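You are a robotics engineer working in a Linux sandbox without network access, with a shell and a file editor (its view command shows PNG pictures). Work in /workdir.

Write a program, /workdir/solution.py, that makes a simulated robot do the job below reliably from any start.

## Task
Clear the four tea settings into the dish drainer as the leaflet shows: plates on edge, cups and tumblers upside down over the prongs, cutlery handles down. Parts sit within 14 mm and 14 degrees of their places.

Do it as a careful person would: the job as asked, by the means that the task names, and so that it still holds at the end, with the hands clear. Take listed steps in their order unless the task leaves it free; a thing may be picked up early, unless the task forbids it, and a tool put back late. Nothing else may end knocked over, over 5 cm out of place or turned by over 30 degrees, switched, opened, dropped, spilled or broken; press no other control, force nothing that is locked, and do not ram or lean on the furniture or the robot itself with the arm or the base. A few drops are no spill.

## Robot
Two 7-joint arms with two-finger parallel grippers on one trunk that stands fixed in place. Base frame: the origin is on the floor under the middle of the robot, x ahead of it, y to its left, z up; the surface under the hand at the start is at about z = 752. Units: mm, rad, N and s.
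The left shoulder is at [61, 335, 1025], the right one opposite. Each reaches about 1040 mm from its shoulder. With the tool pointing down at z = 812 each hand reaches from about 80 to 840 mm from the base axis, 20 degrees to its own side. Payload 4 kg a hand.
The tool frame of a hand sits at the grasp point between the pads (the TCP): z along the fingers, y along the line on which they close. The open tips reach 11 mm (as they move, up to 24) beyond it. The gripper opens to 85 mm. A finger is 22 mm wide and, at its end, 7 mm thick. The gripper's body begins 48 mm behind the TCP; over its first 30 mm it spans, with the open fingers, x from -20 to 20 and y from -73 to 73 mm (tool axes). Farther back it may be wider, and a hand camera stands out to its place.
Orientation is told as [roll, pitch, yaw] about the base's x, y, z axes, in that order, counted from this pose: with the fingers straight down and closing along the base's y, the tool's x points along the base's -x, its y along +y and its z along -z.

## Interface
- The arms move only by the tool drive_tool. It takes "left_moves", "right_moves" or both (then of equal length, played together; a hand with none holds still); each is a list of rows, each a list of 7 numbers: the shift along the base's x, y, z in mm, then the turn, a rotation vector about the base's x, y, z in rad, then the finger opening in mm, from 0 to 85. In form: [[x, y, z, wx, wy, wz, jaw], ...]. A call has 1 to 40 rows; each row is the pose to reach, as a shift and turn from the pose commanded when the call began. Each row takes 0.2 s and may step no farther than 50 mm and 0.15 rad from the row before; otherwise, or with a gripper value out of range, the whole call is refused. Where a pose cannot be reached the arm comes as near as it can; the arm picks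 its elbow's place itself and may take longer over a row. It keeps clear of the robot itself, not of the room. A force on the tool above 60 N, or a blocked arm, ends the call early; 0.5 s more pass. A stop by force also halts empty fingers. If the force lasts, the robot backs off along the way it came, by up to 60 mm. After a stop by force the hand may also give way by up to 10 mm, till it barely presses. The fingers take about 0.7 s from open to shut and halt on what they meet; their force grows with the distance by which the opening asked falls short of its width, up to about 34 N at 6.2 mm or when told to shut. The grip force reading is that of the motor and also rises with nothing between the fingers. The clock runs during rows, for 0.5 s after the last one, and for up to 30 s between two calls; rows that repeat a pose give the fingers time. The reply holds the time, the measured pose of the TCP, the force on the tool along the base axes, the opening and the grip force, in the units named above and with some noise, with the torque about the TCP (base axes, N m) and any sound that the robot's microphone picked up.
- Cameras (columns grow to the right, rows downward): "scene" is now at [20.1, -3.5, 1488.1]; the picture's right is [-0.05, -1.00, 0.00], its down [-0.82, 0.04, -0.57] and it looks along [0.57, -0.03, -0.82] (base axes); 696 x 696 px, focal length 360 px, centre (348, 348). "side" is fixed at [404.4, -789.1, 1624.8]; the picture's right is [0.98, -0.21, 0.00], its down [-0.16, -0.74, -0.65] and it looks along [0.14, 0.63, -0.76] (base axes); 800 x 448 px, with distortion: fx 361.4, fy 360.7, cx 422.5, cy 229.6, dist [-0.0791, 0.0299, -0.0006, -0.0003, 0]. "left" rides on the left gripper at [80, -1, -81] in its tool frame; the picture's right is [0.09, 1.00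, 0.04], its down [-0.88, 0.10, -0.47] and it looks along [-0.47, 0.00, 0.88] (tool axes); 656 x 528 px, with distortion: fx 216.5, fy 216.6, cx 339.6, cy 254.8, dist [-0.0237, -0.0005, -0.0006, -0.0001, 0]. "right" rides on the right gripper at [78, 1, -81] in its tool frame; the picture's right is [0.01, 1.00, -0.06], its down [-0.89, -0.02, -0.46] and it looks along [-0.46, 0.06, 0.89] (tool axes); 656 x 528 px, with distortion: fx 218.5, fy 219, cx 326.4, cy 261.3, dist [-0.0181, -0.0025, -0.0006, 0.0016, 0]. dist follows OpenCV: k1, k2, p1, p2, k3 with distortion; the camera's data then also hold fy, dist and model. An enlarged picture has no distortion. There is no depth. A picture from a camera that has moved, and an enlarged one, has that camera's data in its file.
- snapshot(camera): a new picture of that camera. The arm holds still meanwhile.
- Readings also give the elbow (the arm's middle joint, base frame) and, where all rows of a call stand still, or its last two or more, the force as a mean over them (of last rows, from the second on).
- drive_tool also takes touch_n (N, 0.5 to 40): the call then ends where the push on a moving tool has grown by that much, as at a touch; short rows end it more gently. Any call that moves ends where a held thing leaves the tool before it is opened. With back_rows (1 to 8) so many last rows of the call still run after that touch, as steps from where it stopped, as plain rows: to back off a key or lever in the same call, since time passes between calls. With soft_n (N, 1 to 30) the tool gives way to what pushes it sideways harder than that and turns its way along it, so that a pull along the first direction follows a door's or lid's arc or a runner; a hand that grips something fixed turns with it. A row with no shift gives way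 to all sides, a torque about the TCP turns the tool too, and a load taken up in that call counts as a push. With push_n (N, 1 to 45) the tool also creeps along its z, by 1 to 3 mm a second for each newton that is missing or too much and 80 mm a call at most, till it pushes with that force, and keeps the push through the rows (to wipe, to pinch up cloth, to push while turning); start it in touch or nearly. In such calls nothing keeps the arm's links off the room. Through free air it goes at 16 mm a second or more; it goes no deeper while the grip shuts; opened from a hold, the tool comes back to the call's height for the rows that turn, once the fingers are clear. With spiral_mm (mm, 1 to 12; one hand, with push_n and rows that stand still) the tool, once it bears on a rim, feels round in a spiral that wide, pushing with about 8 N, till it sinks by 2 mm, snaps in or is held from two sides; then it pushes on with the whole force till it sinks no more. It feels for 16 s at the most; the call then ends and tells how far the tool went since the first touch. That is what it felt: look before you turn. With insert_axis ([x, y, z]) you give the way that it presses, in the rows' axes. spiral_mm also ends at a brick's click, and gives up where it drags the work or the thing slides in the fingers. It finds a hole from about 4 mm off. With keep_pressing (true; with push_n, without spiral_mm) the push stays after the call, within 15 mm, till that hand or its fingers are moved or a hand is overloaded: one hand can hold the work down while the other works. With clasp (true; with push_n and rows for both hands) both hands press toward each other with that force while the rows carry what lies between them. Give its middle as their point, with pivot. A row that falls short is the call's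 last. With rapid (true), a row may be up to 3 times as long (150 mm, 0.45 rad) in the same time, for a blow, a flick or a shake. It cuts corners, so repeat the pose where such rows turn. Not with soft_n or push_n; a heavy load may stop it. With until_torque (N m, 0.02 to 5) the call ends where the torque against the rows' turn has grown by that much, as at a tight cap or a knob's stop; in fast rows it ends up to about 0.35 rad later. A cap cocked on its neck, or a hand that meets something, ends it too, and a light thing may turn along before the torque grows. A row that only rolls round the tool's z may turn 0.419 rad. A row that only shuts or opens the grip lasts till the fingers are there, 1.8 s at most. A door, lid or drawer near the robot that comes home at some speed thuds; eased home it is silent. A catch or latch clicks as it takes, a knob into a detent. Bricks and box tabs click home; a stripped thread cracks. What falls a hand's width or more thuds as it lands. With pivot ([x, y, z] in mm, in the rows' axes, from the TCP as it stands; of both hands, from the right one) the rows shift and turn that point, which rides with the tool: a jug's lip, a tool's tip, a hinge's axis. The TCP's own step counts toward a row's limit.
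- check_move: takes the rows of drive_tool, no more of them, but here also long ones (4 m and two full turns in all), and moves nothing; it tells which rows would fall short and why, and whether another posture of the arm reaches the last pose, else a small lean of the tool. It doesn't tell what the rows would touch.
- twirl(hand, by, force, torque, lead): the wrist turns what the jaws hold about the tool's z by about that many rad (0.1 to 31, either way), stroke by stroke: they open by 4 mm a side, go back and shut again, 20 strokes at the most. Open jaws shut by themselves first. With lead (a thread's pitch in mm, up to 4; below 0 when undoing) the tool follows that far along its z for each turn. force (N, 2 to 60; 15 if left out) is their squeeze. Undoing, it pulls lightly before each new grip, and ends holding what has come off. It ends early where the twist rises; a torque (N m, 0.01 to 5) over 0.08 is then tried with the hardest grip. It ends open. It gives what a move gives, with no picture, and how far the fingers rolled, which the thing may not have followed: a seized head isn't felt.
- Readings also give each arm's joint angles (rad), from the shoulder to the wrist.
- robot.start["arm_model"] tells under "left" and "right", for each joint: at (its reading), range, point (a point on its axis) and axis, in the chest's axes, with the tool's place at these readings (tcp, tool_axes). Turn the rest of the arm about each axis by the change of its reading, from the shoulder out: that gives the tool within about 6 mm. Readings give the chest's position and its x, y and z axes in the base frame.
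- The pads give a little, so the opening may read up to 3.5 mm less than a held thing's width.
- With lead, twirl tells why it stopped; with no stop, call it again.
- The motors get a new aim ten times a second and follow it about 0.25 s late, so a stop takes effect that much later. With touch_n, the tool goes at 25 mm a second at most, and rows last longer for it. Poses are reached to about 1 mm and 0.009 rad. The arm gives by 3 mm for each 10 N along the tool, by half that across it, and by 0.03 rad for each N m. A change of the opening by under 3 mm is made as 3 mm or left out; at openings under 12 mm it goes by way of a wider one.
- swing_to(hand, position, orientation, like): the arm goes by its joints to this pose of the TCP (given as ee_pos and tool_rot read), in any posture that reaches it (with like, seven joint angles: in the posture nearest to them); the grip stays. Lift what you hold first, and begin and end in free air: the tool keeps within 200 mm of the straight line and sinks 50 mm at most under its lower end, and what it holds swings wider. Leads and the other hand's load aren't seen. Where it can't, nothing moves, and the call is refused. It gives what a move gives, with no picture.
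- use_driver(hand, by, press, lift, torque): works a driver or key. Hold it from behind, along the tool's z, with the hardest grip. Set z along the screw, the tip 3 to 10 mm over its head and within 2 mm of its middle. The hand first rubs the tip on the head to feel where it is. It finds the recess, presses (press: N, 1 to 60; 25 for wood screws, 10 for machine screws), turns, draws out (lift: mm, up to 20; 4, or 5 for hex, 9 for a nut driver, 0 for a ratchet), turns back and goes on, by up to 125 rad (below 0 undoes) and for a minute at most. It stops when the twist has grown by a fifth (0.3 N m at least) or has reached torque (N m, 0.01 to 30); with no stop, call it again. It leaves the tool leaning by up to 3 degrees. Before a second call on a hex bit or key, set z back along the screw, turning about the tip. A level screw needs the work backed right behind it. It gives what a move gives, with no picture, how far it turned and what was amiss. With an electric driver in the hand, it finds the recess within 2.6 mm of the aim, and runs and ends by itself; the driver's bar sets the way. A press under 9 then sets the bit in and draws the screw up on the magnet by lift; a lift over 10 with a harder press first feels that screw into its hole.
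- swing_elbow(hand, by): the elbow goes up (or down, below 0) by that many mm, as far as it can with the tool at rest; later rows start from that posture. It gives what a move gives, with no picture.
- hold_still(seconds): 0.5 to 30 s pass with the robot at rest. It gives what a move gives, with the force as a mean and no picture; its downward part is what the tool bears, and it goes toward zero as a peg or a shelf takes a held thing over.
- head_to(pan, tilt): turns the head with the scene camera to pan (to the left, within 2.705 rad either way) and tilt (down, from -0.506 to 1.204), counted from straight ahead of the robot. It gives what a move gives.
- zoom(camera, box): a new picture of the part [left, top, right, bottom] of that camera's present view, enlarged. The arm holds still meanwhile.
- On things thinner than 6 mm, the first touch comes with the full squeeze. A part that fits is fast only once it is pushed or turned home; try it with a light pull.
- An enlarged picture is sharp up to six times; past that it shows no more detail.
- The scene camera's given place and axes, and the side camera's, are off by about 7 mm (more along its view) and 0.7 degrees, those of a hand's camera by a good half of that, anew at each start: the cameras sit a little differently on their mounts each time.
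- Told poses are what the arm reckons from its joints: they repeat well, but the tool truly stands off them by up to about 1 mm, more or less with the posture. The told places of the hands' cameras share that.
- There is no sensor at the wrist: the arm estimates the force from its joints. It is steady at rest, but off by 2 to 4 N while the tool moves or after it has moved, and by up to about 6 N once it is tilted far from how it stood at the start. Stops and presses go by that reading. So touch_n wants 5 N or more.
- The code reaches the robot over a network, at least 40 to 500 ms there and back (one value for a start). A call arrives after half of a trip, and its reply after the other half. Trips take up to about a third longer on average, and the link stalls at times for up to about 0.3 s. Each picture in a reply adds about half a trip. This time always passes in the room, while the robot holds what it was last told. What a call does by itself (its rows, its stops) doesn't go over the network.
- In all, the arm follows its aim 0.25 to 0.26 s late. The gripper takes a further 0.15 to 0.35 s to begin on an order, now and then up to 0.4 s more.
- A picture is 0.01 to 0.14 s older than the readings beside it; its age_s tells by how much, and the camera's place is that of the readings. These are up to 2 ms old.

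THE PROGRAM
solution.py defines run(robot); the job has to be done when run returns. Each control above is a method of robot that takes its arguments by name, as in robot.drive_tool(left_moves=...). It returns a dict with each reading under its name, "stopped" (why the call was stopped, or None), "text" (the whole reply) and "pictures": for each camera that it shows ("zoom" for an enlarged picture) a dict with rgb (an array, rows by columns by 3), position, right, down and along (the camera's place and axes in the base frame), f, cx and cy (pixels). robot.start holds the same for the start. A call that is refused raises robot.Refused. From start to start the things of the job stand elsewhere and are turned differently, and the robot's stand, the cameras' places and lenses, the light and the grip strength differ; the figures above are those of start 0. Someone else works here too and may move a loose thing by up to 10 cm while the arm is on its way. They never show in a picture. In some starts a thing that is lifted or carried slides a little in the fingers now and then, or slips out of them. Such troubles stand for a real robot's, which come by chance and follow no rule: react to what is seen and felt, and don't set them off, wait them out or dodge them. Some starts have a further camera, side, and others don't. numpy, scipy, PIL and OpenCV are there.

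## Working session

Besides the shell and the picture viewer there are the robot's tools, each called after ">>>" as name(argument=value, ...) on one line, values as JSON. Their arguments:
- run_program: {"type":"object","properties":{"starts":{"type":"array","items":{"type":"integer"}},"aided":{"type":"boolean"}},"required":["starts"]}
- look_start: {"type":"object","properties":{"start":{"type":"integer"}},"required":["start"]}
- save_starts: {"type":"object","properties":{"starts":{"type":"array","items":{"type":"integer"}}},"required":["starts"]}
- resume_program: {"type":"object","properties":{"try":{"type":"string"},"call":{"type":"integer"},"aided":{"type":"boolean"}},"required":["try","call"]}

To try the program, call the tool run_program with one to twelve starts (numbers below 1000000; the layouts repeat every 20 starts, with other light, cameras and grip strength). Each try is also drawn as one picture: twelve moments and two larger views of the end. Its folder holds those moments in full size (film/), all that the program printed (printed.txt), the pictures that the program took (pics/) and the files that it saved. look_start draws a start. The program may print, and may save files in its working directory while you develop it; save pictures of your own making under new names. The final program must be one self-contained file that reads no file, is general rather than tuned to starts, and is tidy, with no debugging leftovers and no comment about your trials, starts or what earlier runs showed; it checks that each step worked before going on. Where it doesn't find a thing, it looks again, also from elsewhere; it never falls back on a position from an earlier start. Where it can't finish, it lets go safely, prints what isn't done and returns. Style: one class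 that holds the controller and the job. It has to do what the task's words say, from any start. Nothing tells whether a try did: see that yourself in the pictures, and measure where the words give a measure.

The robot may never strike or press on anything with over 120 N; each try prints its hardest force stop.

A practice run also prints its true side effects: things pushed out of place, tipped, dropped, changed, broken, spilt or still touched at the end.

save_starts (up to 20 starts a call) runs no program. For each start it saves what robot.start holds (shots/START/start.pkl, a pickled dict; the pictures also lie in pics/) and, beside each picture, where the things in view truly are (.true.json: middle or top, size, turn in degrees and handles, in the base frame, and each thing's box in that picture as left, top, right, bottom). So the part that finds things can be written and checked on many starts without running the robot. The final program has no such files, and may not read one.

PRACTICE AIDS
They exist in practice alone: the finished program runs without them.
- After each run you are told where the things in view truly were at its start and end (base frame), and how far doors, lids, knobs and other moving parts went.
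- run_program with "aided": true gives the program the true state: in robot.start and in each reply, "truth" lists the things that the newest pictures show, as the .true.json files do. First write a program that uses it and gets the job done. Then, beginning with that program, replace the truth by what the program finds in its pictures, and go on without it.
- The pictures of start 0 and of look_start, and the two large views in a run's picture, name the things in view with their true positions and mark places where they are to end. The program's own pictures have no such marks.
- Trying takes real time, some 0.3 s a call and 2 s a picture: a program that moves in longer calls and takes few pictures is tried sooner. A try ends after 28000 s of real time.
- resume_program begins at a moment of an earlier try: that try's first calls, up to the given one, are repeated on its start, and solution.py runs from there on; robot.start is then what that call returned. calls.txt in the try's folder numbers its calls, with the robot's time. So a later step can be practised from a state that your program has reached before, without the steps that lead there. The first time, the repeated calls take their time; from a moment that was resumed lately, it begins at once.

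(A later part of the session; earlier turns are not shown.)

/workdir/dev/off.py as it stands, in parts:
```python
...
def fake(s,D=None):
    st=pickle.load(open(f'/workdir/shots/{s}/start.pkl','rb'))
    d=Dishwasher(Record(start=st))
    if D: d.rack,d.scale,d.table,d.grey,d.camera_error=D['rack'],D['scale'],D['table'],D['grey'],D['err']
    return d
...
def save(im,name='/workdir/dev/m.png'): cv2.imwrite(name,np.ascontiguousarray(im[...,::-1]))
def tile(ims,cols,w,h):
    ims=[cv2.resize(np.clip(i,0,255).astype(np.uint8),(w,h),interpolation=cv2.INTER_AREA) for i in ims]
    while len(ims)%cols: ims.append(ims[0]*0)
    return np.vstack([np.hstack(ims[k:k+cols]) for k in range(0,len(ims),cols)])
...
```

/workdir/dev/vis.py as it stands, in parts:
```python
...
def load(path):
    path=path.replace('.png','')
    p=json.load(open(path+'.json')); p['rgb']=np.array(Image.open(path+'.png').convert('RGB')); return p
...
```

View /workdir/dev/m.png

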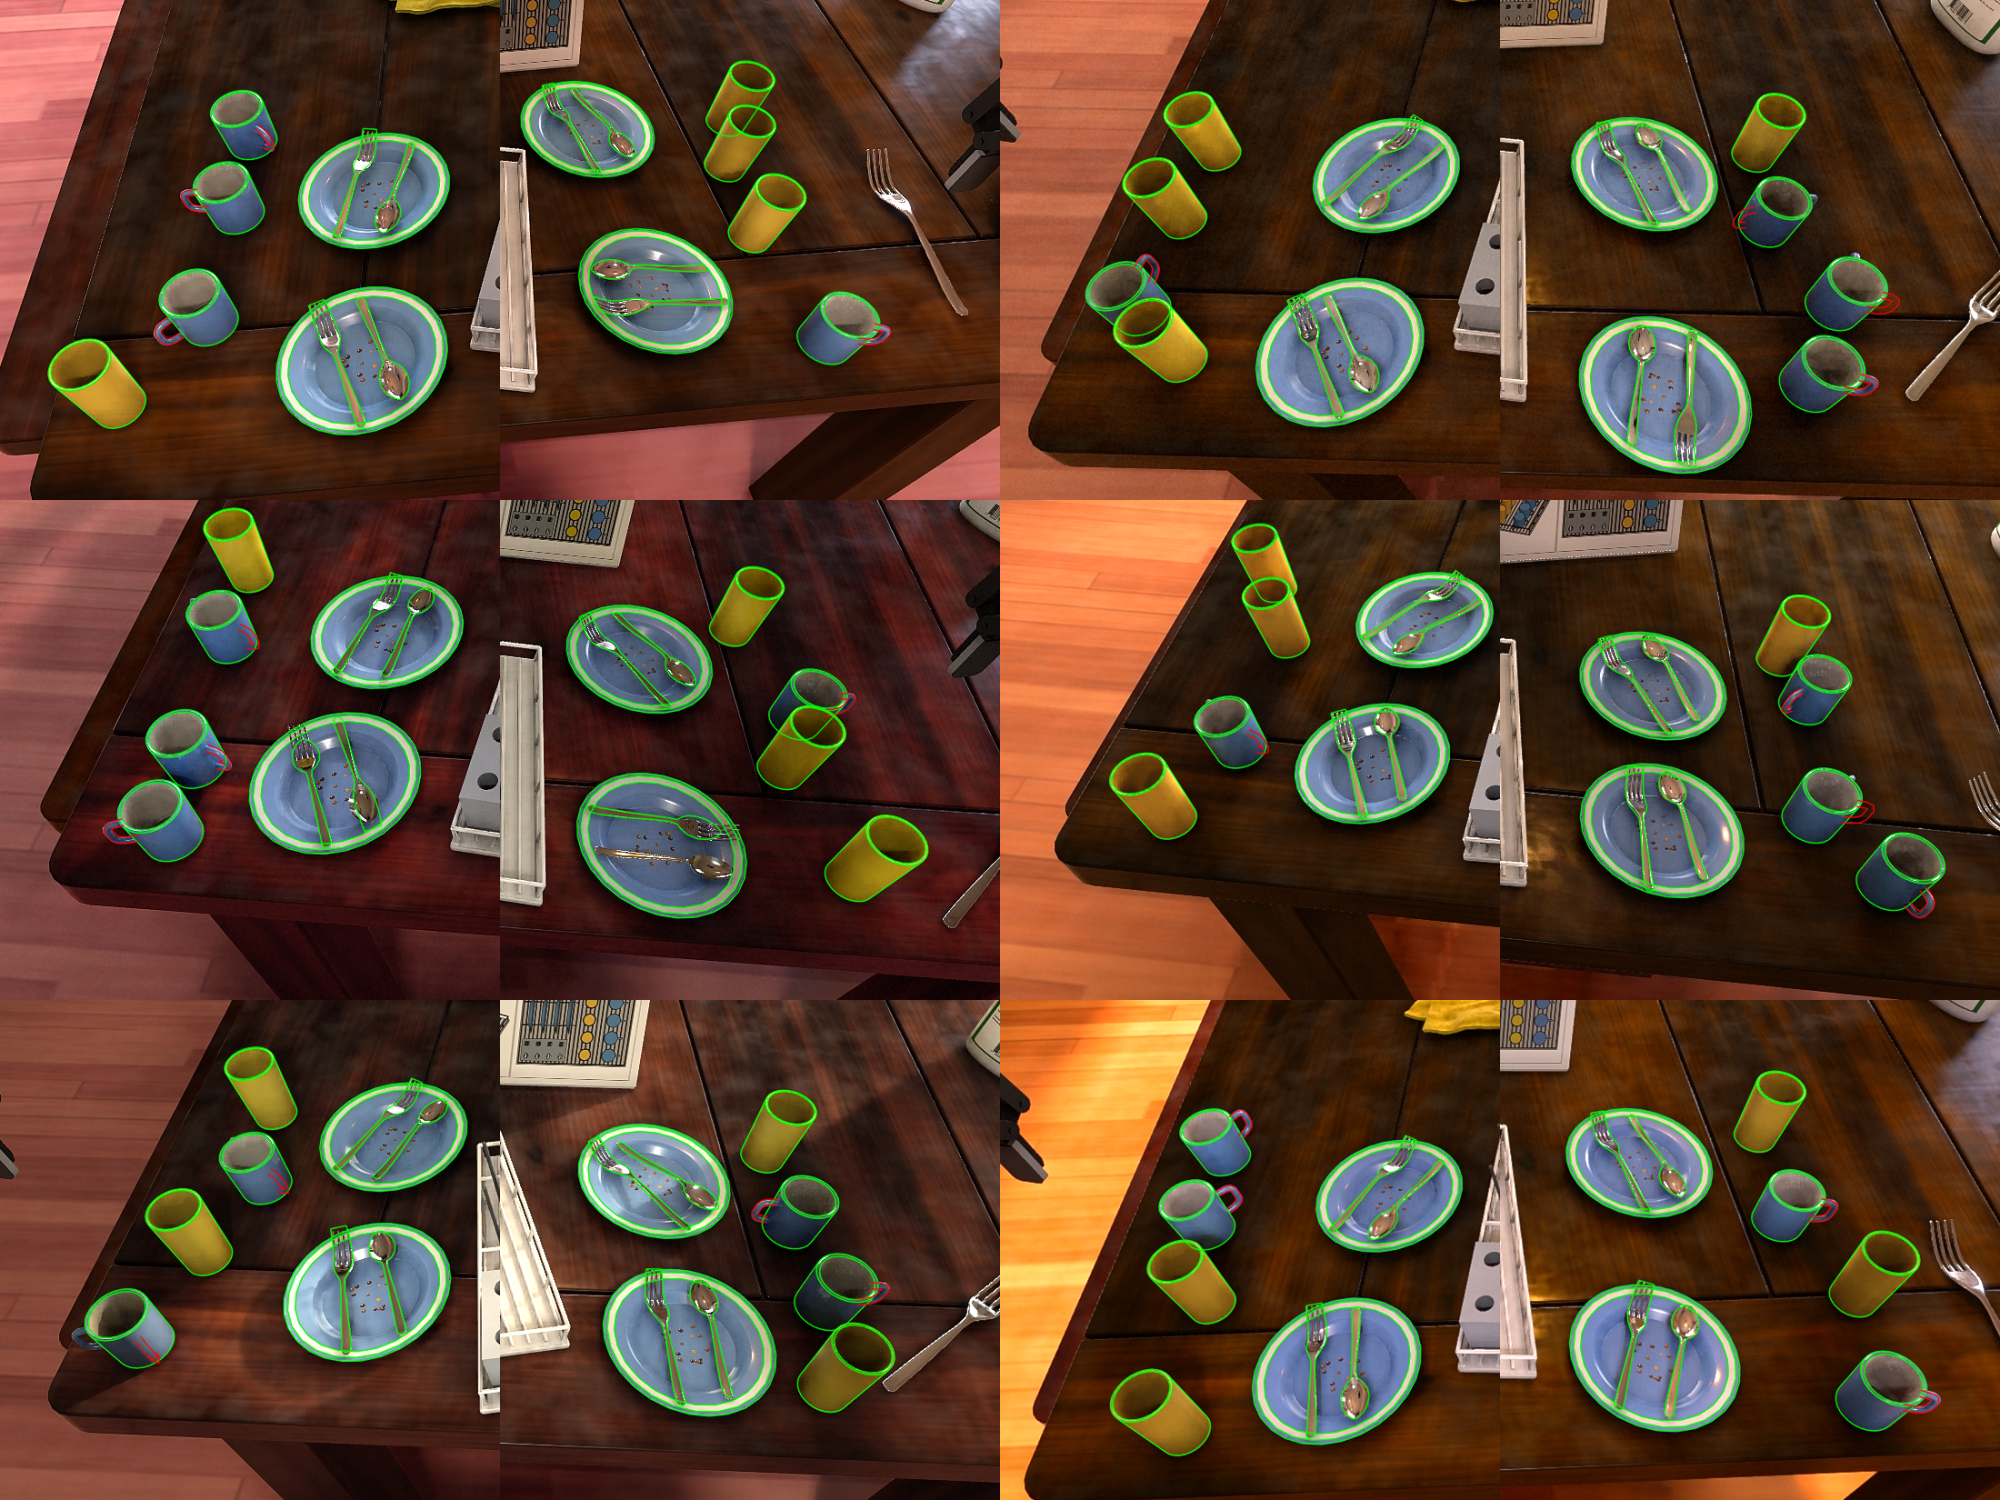

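```bash
cd /workdir && python3 - <<'EOF'
import pickle,numpy as np
st=pickle.load(open('shots/0/start.pkl','rb')); print(st['arm_model']['left']['range'],st['arm_model']['right']['range'])
EOF
cat > dev/t3.py <<'EOF'
from off import *
ims=[]
for s in (0,5,8,9):
    D=pickle.load(open(f'/workdir/runs/015_start{s}/data.pkl','rb')); d=fake(s,D); v=D['V'][2]
    g=cv2.GaussianBlur(v.rgb.mean(2).astype(np.float32),(0,0),1)
    ims.append(v.rgb)
save(tile(ims[:2],2,696,696))
EOF
cd dev; python3 t3.py
```

```text
[[-3.05433, 3.05433], [-2.19911, 2.19911], [-3.05433, 3.05433], [0.03491, 2.53073], [-3.05433, 3.05433], [-2.04204, 2.04204], [-3.05433, 3.05433]] [[-3.05433, 3.05433], [-2.19911, 2.19911], [-3.05433, 3.05433], [0.03491, 2.53073], [-3.05433, 3.05433], [-2.04204, 2.04204], [-3.05433, 3.05433]]
```

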